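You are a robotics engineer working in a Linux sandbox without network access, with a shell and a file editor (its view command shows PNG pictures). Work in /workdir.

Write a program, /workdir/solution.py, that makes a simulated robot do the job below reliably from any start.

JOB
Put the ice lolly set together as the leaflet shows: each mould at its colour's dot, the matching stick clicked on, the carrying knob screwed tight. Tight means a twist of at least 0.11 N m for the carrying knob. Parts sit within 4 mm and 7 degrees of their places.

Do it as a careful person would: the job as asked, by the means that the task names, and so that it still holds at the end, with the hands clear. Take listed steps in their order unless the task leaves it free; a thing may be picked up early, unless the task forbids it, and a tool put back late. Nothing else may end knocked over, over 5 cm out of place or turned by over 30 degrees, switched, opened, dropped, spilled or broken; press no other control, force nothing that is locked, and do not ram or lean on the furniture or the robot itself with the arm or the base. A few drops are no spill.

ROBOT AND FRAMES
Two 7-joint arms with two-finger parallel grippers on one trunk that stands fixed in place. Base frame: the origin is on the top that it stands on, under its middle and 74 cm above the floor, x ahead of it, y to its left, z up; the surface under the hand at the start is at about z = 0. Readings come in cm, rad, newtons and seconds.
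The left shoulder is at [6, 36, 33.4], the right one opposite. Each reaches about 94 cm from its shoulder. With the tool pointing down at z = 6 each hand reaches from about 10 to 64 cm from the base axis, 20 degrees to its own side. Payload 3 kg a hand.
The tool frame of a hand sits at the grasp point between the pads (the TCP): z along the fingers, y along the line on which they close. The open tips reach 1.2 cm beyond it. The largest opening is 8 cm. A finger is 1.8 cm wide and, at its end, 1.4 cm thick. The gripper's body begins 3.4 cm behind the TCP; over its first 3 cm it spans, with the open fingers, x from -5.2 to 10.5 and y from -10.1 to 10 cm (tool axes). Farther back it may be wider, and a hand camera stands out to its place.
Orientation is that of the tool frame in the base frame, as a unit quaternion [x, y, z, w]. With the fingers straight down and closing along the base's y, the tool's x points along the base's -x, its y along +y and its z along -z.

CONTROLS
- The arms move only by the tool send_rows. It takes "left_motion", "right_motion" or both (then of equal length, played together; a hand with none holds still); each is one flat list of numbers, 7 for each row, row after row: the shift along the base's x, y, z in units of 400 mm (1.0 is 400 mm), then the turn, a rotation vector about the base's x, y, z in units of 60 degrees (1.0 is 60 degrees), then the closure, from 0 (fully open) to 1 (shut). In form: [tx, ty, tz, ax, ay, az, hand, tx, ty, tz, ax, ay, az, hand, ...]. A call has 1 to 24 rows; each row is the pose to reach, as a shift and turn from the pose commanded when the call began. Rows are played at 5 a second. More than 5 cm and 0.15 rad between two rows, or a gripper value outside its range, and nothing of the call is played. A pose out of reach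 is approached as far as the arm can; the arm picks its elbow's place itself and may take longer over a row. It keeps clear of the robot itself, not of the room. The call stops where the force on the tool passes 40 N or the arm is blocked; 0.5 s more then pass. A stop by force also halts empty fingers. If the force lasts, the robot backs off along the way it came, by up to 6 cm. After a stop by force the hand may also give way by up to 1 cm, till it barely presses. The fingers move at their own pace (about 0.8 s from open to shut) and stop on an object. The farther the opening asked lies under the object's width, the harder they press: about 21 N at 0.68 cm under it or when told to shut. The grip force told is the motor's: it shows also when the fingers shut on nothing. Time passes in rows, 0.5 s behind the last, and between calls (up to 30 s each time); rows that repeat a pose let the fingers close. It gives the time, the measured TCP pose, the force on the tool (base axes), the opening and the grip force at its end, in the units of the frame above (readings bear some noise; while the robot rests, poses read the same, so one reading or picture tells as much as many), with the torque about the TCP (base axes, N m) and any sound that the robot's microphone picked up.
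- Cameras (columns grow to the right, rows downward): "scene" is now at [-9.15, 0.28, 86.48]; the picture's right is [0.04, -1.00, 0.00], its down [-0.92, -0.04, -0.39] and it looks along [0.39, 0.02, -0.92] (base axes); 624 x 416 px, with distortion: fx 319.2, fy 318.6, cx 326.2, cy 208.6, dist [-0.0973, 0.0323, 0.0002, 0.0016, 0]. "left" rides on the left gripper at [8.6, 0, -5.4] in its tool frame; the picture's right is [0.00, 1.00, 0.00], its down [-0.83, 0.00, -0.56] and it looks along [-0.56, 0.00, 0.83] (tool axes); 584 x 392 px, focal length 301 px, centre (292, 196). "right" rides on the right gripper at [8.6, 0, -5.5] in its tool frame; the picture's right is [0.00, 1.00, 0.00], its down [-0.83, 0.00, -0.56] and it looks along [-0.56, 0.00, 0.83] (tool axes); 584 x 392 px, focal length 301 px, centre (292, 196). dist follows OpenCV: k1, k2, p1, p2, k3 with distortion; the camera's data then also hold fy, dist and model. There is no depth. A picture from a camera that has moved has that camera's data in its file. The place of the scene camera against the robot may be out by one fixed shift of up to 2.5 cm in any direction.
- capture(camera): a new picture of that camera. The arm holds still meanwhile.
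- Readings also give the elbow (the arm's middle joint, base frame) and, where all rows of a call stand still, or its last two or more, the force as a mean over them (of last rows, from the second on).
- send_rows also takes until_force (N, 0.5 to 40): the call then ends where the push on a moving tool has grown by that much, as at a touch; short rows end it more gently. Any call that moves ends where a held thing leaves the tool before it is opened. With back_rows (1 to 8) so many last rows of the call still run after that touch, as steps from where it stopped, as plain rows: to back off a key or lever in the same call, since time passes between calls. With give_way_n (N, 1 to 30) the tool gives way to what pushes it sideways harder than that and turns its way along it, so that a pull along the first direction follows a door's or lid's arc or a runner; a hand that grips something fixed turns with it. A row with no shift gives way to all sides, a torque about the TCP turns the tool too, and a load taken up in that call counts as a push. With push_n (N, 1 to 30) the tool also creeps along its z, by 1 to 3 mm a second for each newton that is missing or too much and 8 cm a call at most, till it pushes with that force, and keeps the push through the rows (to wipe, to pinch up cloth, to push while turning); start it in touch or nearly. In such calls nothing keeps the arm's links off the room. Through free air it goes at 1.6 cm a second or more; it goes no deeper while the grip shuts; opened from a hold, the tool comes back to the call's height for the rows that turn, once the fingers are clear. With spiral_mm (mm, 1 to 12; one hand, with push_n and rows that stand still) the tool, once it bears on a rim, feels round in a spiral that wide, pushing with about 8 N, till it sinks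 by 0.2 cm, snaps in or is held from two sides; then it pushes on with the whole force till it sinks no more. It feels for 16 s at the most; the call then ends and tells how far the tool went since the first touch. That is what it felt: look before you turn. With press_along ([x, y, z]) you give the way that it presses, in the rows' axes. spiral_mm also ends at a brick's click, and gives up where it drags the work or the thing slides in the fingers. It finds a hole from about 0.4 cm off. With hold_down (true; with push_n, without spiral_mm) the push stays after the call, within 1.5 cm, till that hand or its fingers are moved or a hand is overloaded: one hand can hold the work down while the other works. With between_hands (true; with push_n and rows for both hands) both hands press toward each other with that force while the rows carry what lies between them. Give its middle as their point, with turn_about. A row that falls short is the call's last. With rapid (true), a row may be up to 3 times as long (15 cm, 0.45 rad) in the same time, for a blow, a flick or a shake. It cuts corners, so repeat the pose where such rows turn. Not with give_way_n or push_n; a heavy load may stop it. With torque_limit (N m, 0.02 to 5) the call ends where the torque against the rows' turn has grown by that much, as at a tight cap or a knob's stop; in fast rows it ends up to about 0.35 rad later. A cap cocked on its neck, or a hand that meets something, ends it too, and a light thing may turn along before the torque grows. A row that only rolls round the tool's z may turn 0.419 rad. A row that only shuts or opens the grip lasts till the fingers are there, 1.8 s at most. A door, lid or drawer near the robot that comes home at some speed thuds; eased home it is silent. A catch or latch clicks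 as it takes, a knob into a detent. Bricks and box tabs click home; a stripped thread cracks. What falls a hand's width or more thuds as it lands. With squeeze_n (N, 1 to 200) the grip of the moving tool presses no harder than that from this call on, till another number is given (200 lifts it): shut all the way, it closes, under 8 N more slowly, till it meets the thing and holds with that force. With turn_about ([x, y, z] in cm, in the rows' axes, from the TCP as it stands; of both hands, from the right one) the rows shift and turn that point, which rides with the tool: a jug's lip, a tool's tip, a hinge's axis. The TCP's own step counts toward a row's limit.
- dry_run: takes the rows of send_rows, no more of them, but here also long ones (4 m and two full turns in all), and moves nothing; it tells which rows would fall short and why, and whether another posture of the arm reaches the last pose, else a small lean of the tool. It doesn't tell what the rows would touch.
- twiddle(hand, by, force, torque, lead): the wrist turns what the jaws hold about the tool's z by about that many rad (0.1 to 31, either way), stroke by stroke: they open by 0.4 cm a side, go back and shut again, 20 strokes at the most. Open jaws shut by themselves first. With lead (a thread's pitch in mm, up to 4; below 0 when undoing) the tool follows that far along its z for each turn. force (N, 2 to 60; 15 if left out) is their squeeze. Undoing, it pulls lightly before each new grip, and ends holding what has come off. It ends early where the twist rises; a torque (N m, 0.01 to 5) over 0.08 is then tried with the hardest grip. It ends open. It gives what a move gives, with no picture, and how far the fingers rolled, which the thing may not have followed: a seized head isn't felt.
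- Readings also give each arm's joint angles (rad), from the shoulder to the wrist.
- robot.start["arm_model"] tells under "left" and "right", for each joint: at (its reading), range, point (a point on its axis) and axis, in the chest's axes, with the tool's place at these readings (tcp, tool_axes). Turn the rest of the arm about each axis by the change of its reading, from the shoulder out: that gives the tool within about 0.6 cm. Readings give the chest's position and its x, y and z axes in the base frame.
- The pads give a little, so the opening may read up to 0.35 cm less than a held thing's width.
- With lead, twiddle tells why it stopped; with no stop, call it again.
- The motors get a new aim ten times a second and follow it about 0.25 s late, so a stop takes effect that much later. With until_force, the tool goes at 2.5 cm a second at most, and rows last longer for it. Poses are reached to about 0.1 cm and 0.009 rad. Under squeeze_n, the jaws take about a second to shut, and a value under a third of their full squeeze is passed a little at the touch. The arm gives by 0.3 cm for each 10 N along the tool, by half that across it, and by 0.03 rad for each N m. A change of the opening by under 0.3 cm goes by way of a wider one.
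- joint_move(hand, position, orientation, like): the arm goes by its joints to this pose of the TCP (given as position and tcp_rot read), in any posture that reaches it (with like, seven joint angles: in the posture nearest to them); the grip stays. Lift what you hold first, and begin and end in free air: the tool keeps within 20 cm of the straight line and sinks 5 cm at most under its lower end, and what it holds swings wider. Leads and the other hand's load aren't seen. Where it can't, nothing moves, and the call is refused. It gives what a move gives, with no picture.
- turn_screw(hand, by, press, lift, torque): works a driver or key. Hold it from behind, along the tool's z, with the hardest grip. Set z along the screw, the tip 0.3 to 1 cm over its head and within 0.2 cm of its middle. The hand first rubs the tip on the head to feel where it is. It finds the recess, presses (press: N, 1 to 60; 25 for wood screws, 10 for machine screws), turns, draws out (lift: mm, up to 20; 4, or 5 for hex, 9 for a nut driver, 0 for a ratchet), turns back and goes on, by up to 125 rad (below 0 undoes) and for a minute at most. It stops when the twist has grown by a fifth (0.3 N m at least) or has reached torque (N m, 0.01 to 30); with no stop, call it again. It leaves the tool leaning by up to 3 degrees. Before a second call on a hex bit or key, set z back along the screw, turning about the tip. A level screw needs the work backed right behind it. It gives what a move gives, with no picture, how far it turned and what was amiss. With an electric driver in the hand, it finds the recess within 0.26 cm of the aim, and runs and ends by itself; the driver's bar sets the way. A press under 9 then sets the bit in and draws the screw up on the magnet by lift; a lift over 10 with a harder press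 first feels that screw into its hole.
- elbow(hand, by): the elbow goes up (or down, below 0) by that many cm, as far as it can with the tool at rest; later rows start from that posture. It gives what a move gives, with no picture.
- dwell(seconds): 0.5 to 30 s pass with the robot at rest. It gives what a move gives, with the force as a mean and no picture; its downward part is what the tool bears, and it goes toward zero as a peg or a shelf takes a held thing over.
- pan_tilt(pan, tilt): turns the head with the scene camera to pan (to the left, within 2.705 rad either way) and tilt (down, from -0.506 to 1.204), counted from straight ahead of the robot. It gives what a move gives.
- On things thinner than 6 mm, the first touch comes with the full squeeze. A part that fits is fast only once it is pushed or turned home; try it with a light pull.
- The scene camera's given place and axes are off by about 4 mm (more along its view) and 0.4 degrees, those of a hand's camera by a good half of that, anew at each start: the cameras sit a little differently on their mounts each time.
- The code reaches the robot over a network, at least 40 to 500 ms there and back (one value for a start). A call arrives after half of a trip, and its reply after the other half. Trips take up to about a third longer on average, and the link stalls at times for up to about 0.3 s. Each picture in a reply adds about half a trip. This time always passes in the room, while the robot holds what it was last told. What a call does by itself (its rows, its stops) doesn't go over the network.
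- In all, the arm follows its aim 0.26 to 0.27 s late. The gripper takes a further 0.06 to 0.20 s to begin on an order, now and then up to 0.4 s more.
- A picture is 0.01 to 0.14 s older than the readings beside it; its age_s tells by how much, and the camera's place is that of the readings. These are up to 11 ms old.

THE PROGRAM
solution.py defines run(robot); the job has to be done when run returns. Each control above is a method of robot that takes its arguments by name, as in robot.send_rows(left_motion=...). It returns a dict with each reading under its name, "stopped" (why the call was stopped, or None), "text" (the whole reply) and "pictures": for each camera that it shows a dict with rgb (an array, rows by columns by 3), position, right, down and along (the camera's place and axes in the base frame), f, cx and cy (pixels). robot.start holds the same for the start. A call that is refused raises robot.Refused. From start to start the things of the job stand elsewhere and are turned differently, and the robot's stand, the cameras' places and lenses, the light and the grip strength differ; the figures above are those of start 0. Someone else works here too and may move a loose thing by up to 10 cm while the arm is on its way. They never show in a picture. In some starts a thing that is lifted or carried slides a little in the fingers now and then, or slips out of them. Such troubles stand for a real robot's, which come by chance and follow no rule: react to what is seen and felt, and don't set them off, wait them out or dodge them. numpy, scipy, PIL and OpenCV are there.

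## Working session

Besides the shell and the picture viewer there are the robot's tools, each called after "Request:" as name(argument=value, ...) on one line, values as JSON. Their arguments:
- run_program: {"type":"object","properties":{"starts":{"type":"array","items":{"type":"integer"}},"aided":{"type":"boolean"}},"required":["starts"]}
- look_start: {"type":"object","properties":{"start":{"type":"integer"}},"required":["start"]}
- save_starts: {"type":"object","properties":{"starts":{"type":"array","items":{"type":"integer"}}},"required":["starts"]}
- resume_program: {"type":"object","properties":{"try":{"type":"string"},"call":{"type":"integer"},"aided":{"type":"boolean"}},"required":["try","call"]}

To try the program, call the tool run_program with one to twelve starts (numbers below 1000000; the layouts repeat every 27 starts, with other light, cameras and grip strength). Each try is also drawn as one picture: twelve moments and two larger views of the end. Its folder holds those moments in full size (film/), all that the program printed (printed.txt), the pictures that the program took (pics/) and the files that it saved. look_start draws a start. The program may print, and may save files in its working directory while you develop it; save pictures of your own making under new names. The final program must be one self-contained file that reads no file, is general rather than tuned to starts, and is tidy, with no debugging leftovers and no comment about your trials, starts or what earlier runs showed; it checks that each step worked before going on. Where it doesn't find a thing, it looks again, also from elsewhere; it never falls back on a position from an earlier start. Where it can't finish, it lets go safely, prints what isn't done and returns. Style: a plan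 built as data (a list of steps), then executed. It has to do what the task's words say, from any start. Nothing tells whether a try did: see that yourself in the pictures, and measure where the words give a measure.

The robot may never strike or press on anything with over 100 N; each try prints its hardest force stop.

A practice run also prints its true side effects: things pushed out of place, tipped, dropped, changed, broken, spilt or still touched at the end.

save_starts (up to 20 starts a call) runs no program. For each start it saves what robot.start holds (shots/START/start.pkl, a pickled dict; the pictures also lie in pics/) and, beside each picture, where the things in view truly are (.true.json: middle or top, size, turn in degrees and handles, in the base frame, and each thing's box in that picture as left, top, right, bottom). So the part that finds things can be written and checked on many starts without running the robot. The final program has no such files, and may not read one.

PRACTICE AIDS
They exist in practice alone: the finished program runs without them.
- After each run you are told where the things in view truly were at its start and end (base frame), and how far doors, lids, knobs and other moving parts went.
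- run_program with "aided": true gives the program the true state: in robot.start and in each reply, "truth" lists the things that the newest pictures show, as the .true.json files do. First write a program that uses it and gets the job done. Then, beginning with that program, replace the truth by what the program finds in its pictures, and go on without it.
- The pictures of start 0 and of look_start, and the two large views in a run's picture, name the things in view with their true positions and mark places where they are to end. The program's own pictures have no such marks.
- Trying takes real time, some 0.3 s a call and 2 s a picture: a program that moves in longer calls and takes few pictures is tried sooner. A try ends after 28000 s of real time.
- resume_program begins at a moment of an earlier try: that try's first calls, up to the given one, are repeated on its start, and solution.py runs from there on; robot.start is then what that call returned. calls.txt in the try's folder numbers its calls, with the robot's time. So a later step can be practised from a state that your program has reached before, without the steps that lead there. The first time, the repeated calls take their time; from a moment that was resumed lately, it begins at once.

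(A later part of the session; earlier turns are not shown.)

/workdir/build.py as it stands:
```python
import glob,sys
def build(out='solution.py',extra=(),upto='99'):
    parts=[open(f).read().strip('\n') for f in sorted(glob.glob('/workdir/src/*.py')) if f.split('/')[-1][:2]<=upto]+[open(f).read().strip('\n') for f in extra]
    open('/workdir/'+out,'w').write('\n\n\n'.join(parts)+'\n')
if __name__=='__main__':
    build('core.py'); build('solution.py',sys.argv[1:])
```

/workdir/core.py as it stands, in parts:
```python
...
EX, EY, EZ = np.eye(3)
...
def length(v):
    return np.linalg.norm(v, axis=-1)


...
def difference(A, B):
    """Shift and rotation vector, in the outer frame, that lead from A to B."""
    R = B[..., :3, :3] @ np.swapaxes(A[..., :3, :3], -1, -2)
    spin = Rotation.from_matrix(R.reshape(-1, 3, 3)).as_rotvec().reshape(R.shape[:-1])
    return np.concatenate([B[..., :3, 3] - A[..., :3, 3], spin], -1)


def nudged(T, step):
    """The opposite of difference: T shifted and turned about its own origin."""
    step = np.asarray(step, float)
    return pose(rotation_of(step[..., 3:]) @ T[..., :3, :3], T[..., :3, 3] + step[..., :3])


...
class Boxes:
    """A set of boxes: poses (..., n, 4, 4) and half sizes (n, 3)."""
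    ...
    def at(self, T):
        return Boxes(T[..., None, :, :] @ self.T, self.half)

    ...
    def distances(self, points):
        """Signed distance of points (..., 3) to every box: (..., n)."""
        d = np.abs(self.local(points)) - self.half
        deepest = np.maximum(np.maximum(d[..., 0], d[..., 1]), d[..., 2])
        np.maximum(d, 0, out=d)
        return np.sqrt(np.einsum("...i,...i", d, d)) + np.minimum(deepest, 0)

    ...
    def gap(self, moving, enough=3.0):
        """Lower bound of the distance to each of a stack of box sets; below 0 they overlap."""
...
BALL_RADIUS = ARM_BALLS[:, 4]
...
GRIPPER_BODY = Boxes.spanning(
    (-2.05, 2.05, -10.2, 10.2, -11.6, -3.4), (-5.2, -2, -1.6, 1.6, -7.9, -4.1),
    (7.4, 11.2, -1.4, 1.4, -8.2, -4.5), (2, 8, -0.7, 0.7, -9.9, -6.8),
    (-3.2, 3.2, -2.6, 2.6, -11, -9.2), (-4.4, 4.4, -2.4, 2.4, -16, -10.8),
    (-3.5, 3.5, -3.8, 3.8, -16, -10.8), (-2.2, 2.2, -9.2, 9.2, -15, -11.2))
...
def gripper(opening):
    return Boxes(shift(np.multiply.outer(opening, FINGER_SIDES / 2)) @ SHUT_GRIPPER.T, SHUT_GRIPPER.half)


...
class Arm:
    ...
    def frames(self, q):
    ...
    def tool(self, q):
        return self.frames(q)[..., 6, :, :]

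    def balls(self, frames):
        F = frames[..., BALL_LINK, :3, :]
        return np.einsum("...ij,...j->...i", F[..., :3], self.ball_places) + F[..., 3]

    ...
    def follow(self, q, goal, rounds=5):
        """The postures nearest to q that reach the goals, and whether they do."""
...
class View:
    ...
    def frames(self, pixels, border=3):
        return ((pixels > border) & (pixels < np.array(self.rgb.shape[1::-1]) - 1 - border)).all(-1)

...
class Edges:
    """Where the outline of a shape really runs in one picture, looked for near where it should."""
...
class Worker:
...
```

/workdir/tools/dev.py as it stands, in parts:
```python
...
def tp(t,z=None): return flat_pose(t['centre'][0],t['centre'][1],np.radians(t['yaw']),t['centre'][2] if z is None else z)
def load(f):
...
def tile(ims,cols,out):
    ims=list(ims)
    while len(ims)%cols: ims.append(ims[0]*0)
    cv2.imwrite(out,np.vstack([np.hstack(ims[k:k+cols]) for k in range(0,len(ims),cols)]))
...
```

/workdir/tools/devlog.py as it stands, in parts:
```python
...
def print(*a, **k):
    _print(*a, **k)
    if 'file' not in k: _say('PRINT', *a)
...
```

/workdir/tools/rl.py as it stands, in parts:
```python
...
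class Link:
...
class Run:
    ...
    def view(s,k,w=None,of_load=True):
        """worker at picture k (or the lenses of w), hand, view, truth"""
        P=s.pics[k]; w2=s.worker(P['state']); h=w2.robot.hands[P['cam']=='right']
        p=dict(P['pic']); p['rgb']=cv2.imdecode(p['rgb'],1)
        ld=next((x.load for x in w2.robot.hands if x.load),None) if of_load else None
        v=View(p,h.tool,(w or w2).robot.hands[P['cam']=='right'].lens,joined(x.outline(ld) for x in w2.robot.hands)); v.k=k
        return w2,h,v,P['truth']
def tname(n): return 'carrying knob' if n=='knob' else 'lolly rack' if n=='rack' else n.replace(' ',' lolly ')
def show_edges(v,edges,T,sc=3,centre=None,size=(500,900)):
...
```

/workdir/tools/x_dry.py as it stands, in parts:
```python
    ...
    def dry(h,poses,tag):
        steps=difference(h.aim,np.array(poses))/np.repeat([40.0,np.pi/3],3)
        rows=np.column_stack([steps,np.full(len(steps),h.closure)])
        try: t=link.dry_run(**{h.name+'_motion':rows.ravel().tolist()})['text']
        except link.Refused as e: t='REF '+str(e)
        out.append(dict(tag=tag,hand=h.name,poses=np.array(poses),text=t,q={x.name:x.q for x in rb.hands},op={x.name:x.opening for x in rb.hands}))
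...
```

```bash
cd /workdir
cat > /tmp/d.py <<'EOF'
from rl import *
np.set_printoptions(linewidth=220,precision=2,suppress=True)
O=pickle.load(open('runs/012_start2/dry.pkl','rb')); d=pickle.load(open('shots/2/start.pkl','rb')); w=Worker(Link(d)); L,R=w.robot.hands
res=[]
for o in O:
    m=re.search(r'row (\d+): ([^;]*);',o['text']); tag=o['tag']
    if not m: 
        res.append((tag,None,o['text'][:30])); k=24
    else: k=int(m.group(1))-1
    if k==0: continue
    T=o['poses'][k-1]; q=o['q']['right']
    for P in list(nudged(R.arm.tool(q),np.linspace(0,1,12)[:,None]*difference(R.arm.tool(q),o['poses'][0])))+list(o['poses'][:k]): q=R.arm.follow(q,P)[0]
    g=gripper(o['op']['right']).at(T); LB=L.arm.balls(L.arm.frames(o['q']['left'])); RB=R.arm.balls(R.arm.frames(q))
    D=g.distances(LB)-BALL_RADIUS[:,None]; BB=length(RB[:,None]-LB)-BALL_RADIUS[:,None]-BALL_RADIUS
    own=g.distances(RB[:23])-BALL_RADIUS[:23,None]; ob=length(RB[22:,None]-RB[:10])-BALL_RADIUS[22:,None]-BALL_RADIUS[:10]
    gl=gripper(o['op']['left']).at(L.arm.tool(o['q']['left']))
    f=lambda A: f'{A.min():.1f}{tuple(int(x) for x in np.unravel_index(A.argmin(),A.shape))}'.replace(' ','')
    why=(m.group(2)[-22:] if m else 'OK')
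    if tag[0]=='col': s=f'gb{f(D)} bb{f(BB)} foot{L.arm.foot.gap(g):.1f}'
    elif tag[0]=='head': s=f'x{T[0,3]:.1f} g{w.scene.head.gap(g,9):.1f} b{(w.scene.head.distances(RB)-BALL_RADIUS[:,None]).min():.1f}'
    elif tag[0]=='own': s=f'r{length(T[:2,3]-[6,-36]):.1f} gb{f(own)} bb{f(ob)} foot{R.arm.foot.gap(g,9):.1f} q4 {q[3]:.2f}'
    else: s=f'dy{T[1,3]:.1f} gg{gl.gap(g,9):.1f} body{GRIPPER_BODY.at(L.arm.tool(o["q"]["left"])).gap(GRIPPER_BODY.at(T),9):.1f} gb{f(D)} bb{f(BB)}'
    if tag[0]==sys.argv[1]: print(*[round(x,1) if isinstance(x,float) else x for x in tag[1:]],'|',k,why[-10:],s)
EOF
./py /tmp/d.py col; ./py /tmp/d.py hand
```

```text
0 2 0 | 10  other arm gb3.5(0,2) bb-0.5(21,7) foot4.1
0 2 -0.7 | 15 bot's body gb3.5(0,2) bb2.8(22,7) foot2.6
0 2 -1.4 | 11 bot's body gb3.4(0,0) bb4.1(27,7) foot2.5
0 7 0 | 10 bot's body gb3.7(1,2) bb-1.7(22,7) foot6.9
0 7 -0.7 | 15 bot's body gb3.8(1,2) bb0.2(23,7) foot2.7
0 7 -1.4 | 11 bot's body gb3.7(1,0) bb3.0(27,7) foot2.5
0 12 0 | 14  other arm gb1.0(2,2) bb-4.0(22,7) foot8.0
0 12 -0.7 | 19  other arm gb2.0(2,2) bb-2.8(23,7) foot3.9
0 12 -1.4 | 13  other arm gb0.9(7,7) bb1.4(28,7) foot3.4
0 20 0 | 15  other arm gb0.6(3,2) bb-0.9(23,7) foot12.2
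0 20 -0.7 | 18  other arm gb-0.6(7,2) bb0.6(23,7) foot8.3
0 20 -1.4 | 8  other arm gb-0.4(7,0) bb5.5(29,7) foot10.7
0 30 0 | 16  other arm gb-0.3(6,2) bb4.5(23,9) foot19.3
0 30 -0.7 | 11  other arm gb0.5(7,2) bb9.9(23,8) foot19.3
0 30 -1.4 | 5  other arm gb1.6(7,0) bb11.8(29,7) foot19.8
1.6 2 0 | 10 bot's body gb4.3(0,0) bb-2.2(21,7) foot4.2
1.6 2 -0.7 | 15  other arm gb3.0(0,0) bb0.7(22,7) foot3.2
1.6 2 -1.4 | 17 bot's body gb4.0(0,1) bb0.2(27,7) foot3.1
1.6 7 0 | 11 bot's body gb3.9(1,0) bb-4.5(21,7) foot6.3
1.6 7 -0.7 | 14 bot's body gb4.0(1,0) bb-1.4(23,7) foot3.5
1.6 7 -1.4 | 14  other arm gb6.3(7,5) bb0.7(27,7) foot3.8
1.6 12 0 | 13  other arm gb2.8(2,0) bb-5.0(22,7) foot9.0
1.6 12 -0.7 | 19  other arm gb0.8(7,7) bb-4.8(23,7) foot3.4
1.6 12 -1.4 | 13  other arm gb3.0(7,5) bb1.4(28,7) foot7.3
1.6 20 0 | 14  other arm gb2.1(3,0) bb-0.8(22,8) foot12.8
1.6 20 -0.7 | 13  other arm gb-0.4(7,0) bb1.1(23,7) foot10.6
1.6 20 -1.4 | 13  other arm gb1.2(7,5) bb1.8(29,7) foot8.2
1.6 30 0 | 16  other arm gb0.5(6,0) bb3.6(23,9) foot19.3
1.6 30 -0.7 | 11  other arm gb0.8(7,0) bb9.0(23,8) foot19.3
1.6 30 -1.4 | 11  other arm gb2.1(7,1) bb8.3(29,8) foot17.5
3.1 2 0 | 18 bot's body gb3.4(0,1) bb1.0(22,7) foot3.2
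3.1 2 -0.7 | 15 bot's body gb4.6(0,0) bb4.7(27,7) foot4.0
3.1 2 -1.4 | 11 bot's body gb3.4(0,0) bb4.1(27,7) foot2.5
3.1 7 0 | 17  other arm gb4.4(1,1) bb-1.4(23,7) foot3.2
3.1 7 -0.7 | 17 bot's body gb3.8(1,0) bb2.2(27,7) foot4.4
3.1 7 -1.4 | 11 bot's body gb3.7(1,0) bb3.0(27,7) foot2.5
3.1 12 0 | 14  other arm gb7.0(2,1) bb-1.4(23,7) foot8.5
3.1 12 -0.7 | 19  other arm gb2.7(7,5) bb0.8(28,7) foot6.2
3.1 12 -1.4 | 13  other arm gb0.9(7,7) bb1.4(28,7) foot3.4
3.1 20 0 | 15  other arm gb6.4(3,1) bb0.4(23,7) foot12.2
3.1 20 -0.7 | 18  other arm gb1.3(7,5) bb1.9(29,7) foot8.3
3.1 20 -1.4 | 7  other arm gb0.3(7,0) bb6.2(29,7) foot11.2
3.1 30 0 | 22  other arm gb1.1(6,1) bb3.9(23,9) foot17.1
3.1 30 -0.7 | 18  other arm gb0.6(7,1) bb7.4(29,7) foot17.0
3.1 30 -1.4 | 5  other arm gb1.6(7,0) bb11.8(29,7) foot19.8
-1.6 2 0 | 11 bot's body gb3.5(0,0) bb4.7(22,7) foot3.5
-1.6 2 -0.7 | 14 bot's body gb3.7(0,0) bb5.3(27,7) foot3.4
-1.6 2 -1.4 | 10 bot's body gb3.4(0,2) bb4.8(27,7) foot2.5
-1.6 7 0 | 11 bot's body gb3.9(1,0) bb2.4(23,7) foot6.3
-1.6 7 -0.7 | 14 bot's body gb4.0(1,0) bb4.2(27,7) foot3.5
-1.6 7 -1.4 | 10 bot's body gb3.7(1,2) bb3.7(27,7) foot2.7
-1.6 12 0 | 15  other arm gb1.3(2,0) bb-1.4(23,7) foot7.8
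-1.6 12 -0.7 | 18  other arm gb0.9(7,7) bb1.4(28,7) foot3.4
-1.6 12 -1.4 | 13  other arm gb1.8(2,2) bb1.4(28,7) foot4.4
-1.6 20 0 | 16  other arm gb0.6(3,0) bb0.3(23,7) foot11.6
-1.6 20 -0.7 | 13  other arm gb-0.4(7,0) bb5.2(29,7) foot10.6
-1.6 20 -1.4 | 12  other arm gb-0.3(7,2) bb2.5(29,7) foot8.7
-1.6 30 0 | 16  other arm gb0.5(6,0) bb6.6(23,8) foot19.3
-1.6 30 -0.7 | 11  other arm gb0.8(7,0) bb10.9(29,7) foot19.3
-1.6 30 -1.4 | 5  other arm gb1.0(7,2) bb11.8(29,7) foot19.8
1.2 0 0 0 | 24 OK dy0.1 gg-4.1 body-4.1 gb0.6(29,0) bb5.6(29,23)
1.2 0 0 1.6 | 24 OK dy0.1 gg-3.6 body-3.6 gb5.6(29,1) bb5.6(29,23)
1.2 0 0 -1.6 | 24 OK dy0.1 gg-2.9 body-2.9 gb-0.4(29,2) bb5.6(29,23)
1.2 0 0.7 0 | 24 OK dy0.1 gg-4.0 body-4.0 gb5.7(29,0) bb13.8(23,23)
1.2 0 0.7 1.6 | 24 OK dy0.1 gg-0.3 body-0.3 gb9.5(29,1) bb16.2(23,23)
1.2 0 0.7 -1.6 | 24 OK dy0.1 gg-3.4 body-3.4 gb6.2(29,2) bb12.8(23,23)
1.2 0 1.4 0 | 24 OK dy0.1 gg-1.4 body0.9 gb9.6(29,11) bb22.9(29,29)
1.2 0 1.4 1.6 | 24 OK dy0.1 gg0.4 body4.1 gb10.6(29,11) bb22.9(29,29)
1.2 0 1.4 -1.6 | 24 OK dy0.1 gg0.4 body2.0 gb10.6(29,8) bb22.9(29,29)
1.2 1.6 0 0 | 24 OK dy0.1 gg-3.1 body-3.1 gb0.7(29,0) bb6.0(29,23)
1.2 1.6 0 1.6 | 24 OK dy0.1 gg-2.6 body-2.6 gb5.7(29,1) bb6.0(29,23)
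1.2 1.6 0 -1.6 | 24 OK dy0.1 gg-2.7 body-2.7 gb-0.3(29,2) bb5.9(23,23)
1.2 1.6 0.7 0 | 24 OK dy0.1 gg-3.4 body-3.4 gb5.8(29,0) bb13.7(23,23)
1.2 1.6 0.7 1.6 | 24 OK dy0.1 gg-0.4 body1.4 gb9.6(29,1) bb16.1(23,23)
1.2 1.6 0.7 -1.6 | 24 OK dy0.1 gg-2.8 body-2.8 gb6.3(29,2) bb12.8(23,23)
1.2 1.6 1.4 0 | 24 OK dy0.1 gg0.1 body2.1 gb9.6(29,11) bb22.9(29,29)
1.2 1.6 1.4 1.6 | 24 OK dy0.1 gg-0.7 body5.2 gb10.6(29,11) bb22.9(29,29)
1.2 1.6 1.4 -1.6 | 24 OK dy0.1 gg-0.7 body2.5 gb10.6(29,8) bb22.9(29,29)
0.7 0 0 0 | 17  other arm dy-4.8 gg-4.2 body-4.2 gb0.8(29,0) bb2.1(23,23)
0.7 0 0 1.6 | 17  other arm dy-4.8 gg-3.0 body-3.0 gb6.5(29,5) bb3.4(23,23)
0.7 0 0 -1.6 | 16  other arm dy-5.5 gg-3.4 body-3.4 gb2.2(29,2) bb0.9(23,23)
0.7 0 0.7 0 | 24 OK dy0.1 gg-4.1 body-4.1 gb1.6(29,0) bb6.0(23,23)
0.7 0 0.7 1.6 | 24 OK dy0.1 gg-3.2 body-3.2 gb6.6(29,1) bb8.3(23,23)
0.7 0 0.7 -1.6 | 24 OK dy0.1 gg-3.4 body-3.4 gb0.8(29,2) bb5.3(23,23)
0.7 0 1.4 0 | 24 OK dy0.1 gg-3.8 body-3.8 gb7.8(29,0) bb18.7(23,23)
0.7 0 1.4 1.6 | 24 OK dy0.1 gg0.5 body0.9 gb10.7(29,11) bb18.3(23,23)
0.7 0 1.4 -1.6 | 24 OK dy0.1 gg-2.6 body-2.6 gb8.6(29,2) bb18.5(23,23)
```

```bash
cd /workdir && ./py /tmp/d.py head; ./py /tmp/d.py own
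```

```text
0 2 0 | 14 bot's body x15.6 g-3.2 b-3.7
0 7 0 | 18 bot's body x12.4 g-1.2 b-1.2
0 12 0 | 20 bot's body x10.8 g-2.8 b0.4
0 20 0 | 22 bot's body x9.2 g-4.1 b0.8
0 30 0 | 24 OK x7.6 g-3.9 b0.7
1.6 2 0 | 16 bot's body x14.0 g-4.0 b-5.4
1.6 7 0 | 17 bot's body x13.2 g-1.6 b-3.9
1.6 12 0 | 20 bot's body x10.8 g-1.9 b1.2
1.6 20 0 | 22 bot's body x9.2 g-3.5 b2.3
1.6 30 0 | 24 OK x7.6 g-4.8 b0.7
3.1 2 0 | 23 bot's body x8.4 g-2.9 b1.5
3.1 7 0 | 24 OK x7.6 g-1.6 b0.7
3.1 12 0 | 24 OK x7.6 g-0.7 b-0.8
3.1 20 0 | 24 OK x7.6 g-0.0 b-2.7
3.1 30 0 | 24 OK x7.6 g-0.0 b-3.3
-1.6 2 0 | 16 bot's body x14.0 g-4.0 b4.6
-1.6 7 0 | 19 bot's body x11.6 g-1.6 b2.3
-1.6 12 0 | 20 bot's body x10.8 g-1.9 b-0.9
-1.6 20 0 | 22 bot's body x9.2 g-3.5 b-2.2
-1.6 30 0 | 24 OK x7.6 g-4.8 b-2.5
0 2 0 0 | 11  shoulder) r21.0 gb3.2(0,2) bb1.8(3,3) foot3.9 q4 3.19
0 2 0 0.5 | 15  shoulder) r17.4 gb3.4(1,2) bb8.7(3,3) foot8.5 q4 3.03
0 2 0.8 0 | 14 bot's body r18.3 gb4.3(0,0) bb-2.3(2,3) foot3.4 q4 3.24
0 2 0.8 0.5 | 19 bot's body r13.8 gb3.3(1,0) bb3.3(0,7) foot1.7 q4 3.12
0 7 0 0 | 7  shoulder) r24.6 gb7.0(1,2) bb4.8(0,7) foot9.6 q4 3.17
0 7 0 0.5 | 17 bot's body r15.6 gb1.9(2,2) bb7.0(3,4) foot7.5 q4 3.13
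0 7 0.8 0 | 7  shoulder) r24.6 gb8.8(22,5) bb6.0(2,7) foot8.2 q4 3.16
0 7 0.8 0.5 | 18  shoulder) r14.7 gb4.6(2,0) bb4.8(0,7) foot4.7 q4 3.16
0 7 1.5 0 | 7  shoulder) r24.6 gb7.9(1,0) bb3.9(3,7) foot6.8 q4 3.14
0 12 0 0 | 5  shoulder) r26.4 gb9.1(22,5) bb6.1(0,7) foot14.0 q4 3.15
0 12 0 0.5 | 16 bot's body r16.5 gb2.7(3,2) bb7.7(2,6) foot10.0 q4 3.11
0 12 0.8 0 | 5  shoulder) r26.4 gb9.5(22,5) bb6.3(2,7) foot11.7 q4 3.14
0 12 0.8 0.5 | 18  shoulder) r14.7 gb4.4(3,0) bb5.1(2,7) foot9.0 q4 3.17
0 12 1.5 0 | 5  shoulder) r26.4 gb9.2(22,5) bb4.7(3,7) foot9.2 q4 3.12
1.6 2 0 0 | 11  shoulder) r21.0 gb4.0(0,0) bb2.5(3,3) foot4.0 q4 3.18
1.6 2 0 0.5 | 15 bot's body r17.4 gb3.7(1,0) bb8.6(3,3) foot6.9 q4 3.02
1.6 2 0.8 0 | 16 bot's body r16.5 gb3.1(0,0) bb-3.3(3,3) foot2.3 q4 3.29
1.6 2 0.8 0.5 | 19 bot's body r13.8 gb3.5(1,0) bb4.7(0,7) foot2.3 q4 3.12
1.6 7 0 0 | 7  shoulder) r24.6 gb7.9(22,7) bb4.6(0,7) foot9.6 q4 3.17
1.6 7 0 0.5 | 15 bot's body r17.4 gb4.2(2,0) bb8.1(3,4) foot7.9 q4 3.07
1.6 7 0.8 0 | 7  shoulder) r24.6 gb7.5(22,7) bb6.1(3,6) foot8.9 q4 3.17
1.6 7 0.8 0.5 | 18  shoulder) r14.7 gb4.8(1,0) bb5.2(0,7) foot3.5 q4 3.16
1.6 7 1.5 0 | 7  shoulder) r24.6 gb7.0(1,2) bb4.7(3,7) foot5.8 q4 3.15
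1.6 12 0 0 | 5  shoulder) r26.4 gb8.0(22,7) bb6.0(0,7) foot14.0 q4 3.14
1.6 12 0 0.5 | 16 bot's body r16.5 gb3.2(3,0) bb7.4(3,5) foot10.0 q4 3.11
1.6 12 0.8 0 | 5  shoulder) r26.4 gb7.6(22,7) bb6.6(2,7) foot11.7 q4 3.15
1.6 12 0.8 0.5 | 18  shoulder) r14.7 gb4.8(3,2) bb5.3(0,7) foot7.2 q4 3.17
1.6 12 1.5 0 | 5  shoulder) r26.4 gb7.8(22,7) bb5.3(3,7) foot8.6 q4 3.13
3.1 2 0 0 | 17 bot's body r15.6 gb3.7(0,1) bb-2.1(3,3) foot3.9 q4 3.29
3.1 2 0 0.5 | 17  shoulder) r15.6 gb6.7(0,1) bb6.6(3,4) foot6.9 q4 3.07
3.1 2 0.8 0 | 15 bot's body r17.4 gb3.6(0,0) bb-2.2(3,3) foot2.8 q4 3.27
3.1 2 0.8 0.5 | 19 bot's body r13.8 gb3.3(1,0) bb5.6(3,3) foot1.7 q4 3.13
3.1 2 1.5 0.5 | 15 bot's body r17.4 gb3.6(1,0) bb3.8(0,7) foot2.5 q4 3.02
3.1 7 0 0 | 2  shoulder) r29.1 gb8.6(22,6) bb8.3(3,4) foot13.5 q4 3.04
3.1 7 0 0.5 | 15  shoulder) r17.4 gb8.6(1,1) bb7.7(3,4) foot9.2 q4 3.07
3.1 7 0.8 0 | 7  shoulder) r24.6 gb8.9(22,5) bb6.0(3,6) foot8.2 q4 3.17
3.1 7 0.8 0.5 | 18  shoulder) r14.7 gb4.6(2,0) bb5.5(0,7) foot5.0 q4 3.16
3.1 7 1.5 0 | 7  shoulder) r24.6 gb7.9(1,0) bb5.1(3,7) foot6.8 q4 3.15
3.1 7 1.5 0.5 | 15 bot's body r17.4 gb4.1(2,0) bb5.6(2,7) foot3.8 q4 3.07
3.1 12 0 0 | 3 bot's body r28.2 gb9.1(22,5) bb7.6(0,6) foot15.4 q4 3.09
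3.1 12 0 0.5 | 15 bot's body r17.4 gb8.9(2,1) bb7.7(3,5) foot9.6 q4 3.08
3.1 12 0.8 0 | 5  shoulder) r26.4 gb9.5(22,5) bb6.5(0,7) foot11.7 q4 3.15
3.1 12 0.8 0.5 | 18  shoulder) r14.7 gb4.2(3,0) bb5.4(0,7) foot9.1 q4 3.17
3.1 12 1.5 0 | 5  shoulder) r26.4 gb9.1(22,5) bb5.6(3,7) foot9.2 q4 3.13
3.1 12 1.5 0.5 | 15 bot's body r17.4 gb4.6(2,0) bb6.2(2,7) foot6.7 q4 3.08
```

```bash
cd /workdir
cat > /tmp/a.py <<'EOF'
from rl import *
np.set_printoptions(linewidth=220,precision=2,suppress=True)
R=Run('010_start15'); ims=[]
for n,name in ((65,'orange stick'),(72,'orange stick'),(74,'orange stick'),(86,'knob'),(93,'knob'),(96,'knob')):
    k=[i for i,P in enumerate(R.pics) if P['n']==n][0]
    w,h,v,tr=R.view(k); t=tr[tname(name)]; T=tp(t); p=w.scene.parts[name]; print(k,t)
    ims.append(show_edges(v,[Edges(v,p.shape,p.colour,T,Boxes(),0.3)],T,3,T[:3,3]+1*EZ,(560,760)))
tile(ims,3,'view/a.png')
EOF
./py /tmp/a.py | cut -c1-250
```

```text
16 {'name': 'orange lolly stick', 'centre': [33.9, -37.7, 5.9], 'size': [5.4, 3.2, 9.4], 'yaw': -94.0, 'tilt': 0, 'foot_top_z': [1.2, 10.6]}
17 {'name': 'orange lolly stick', 'centre': [33.9, -37.7, 14.0], 'size': [5.4, 3.2, 9.4], 'yaw': -93.0, 'tilt': 0, 'foot_top_z': [9.3, 18.7]}
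18 {'name': 'orange lolly stick', 'centre': [27.1, 2.9, 15.8], 'size': [5.4, 3.2, 9.4], 'yaw': -46.0, 'tilt': 1, 'foot_top_z': [11.0, 20.6]}
20 {'name': 'carrying knob', 'centre': [25.5, 31.4, 5.7], 'size': [3.2, 3.2, 10.3], 'yaw': 80.0, 'tilt': 0, 'foot_top_z': [0.5, 10.8]}
21 {'name': 'carrying knob', 'centre': [25.5, 31.3, 13.7], 'size': [3.2, 3.2, 10.3], 'yaw': 80.0, 'tilt': 0, 'foot_top_z': [8.5, 18.9]}
22 {'name': 'carrying knob', 'centre': [24.3, 0.1, 16.9], 'size': [3.2, 3.2, 10.3], 'yaw': 2.0, 'tilt': 2, 'foot_top_z': [11.7, 22.1]}
```

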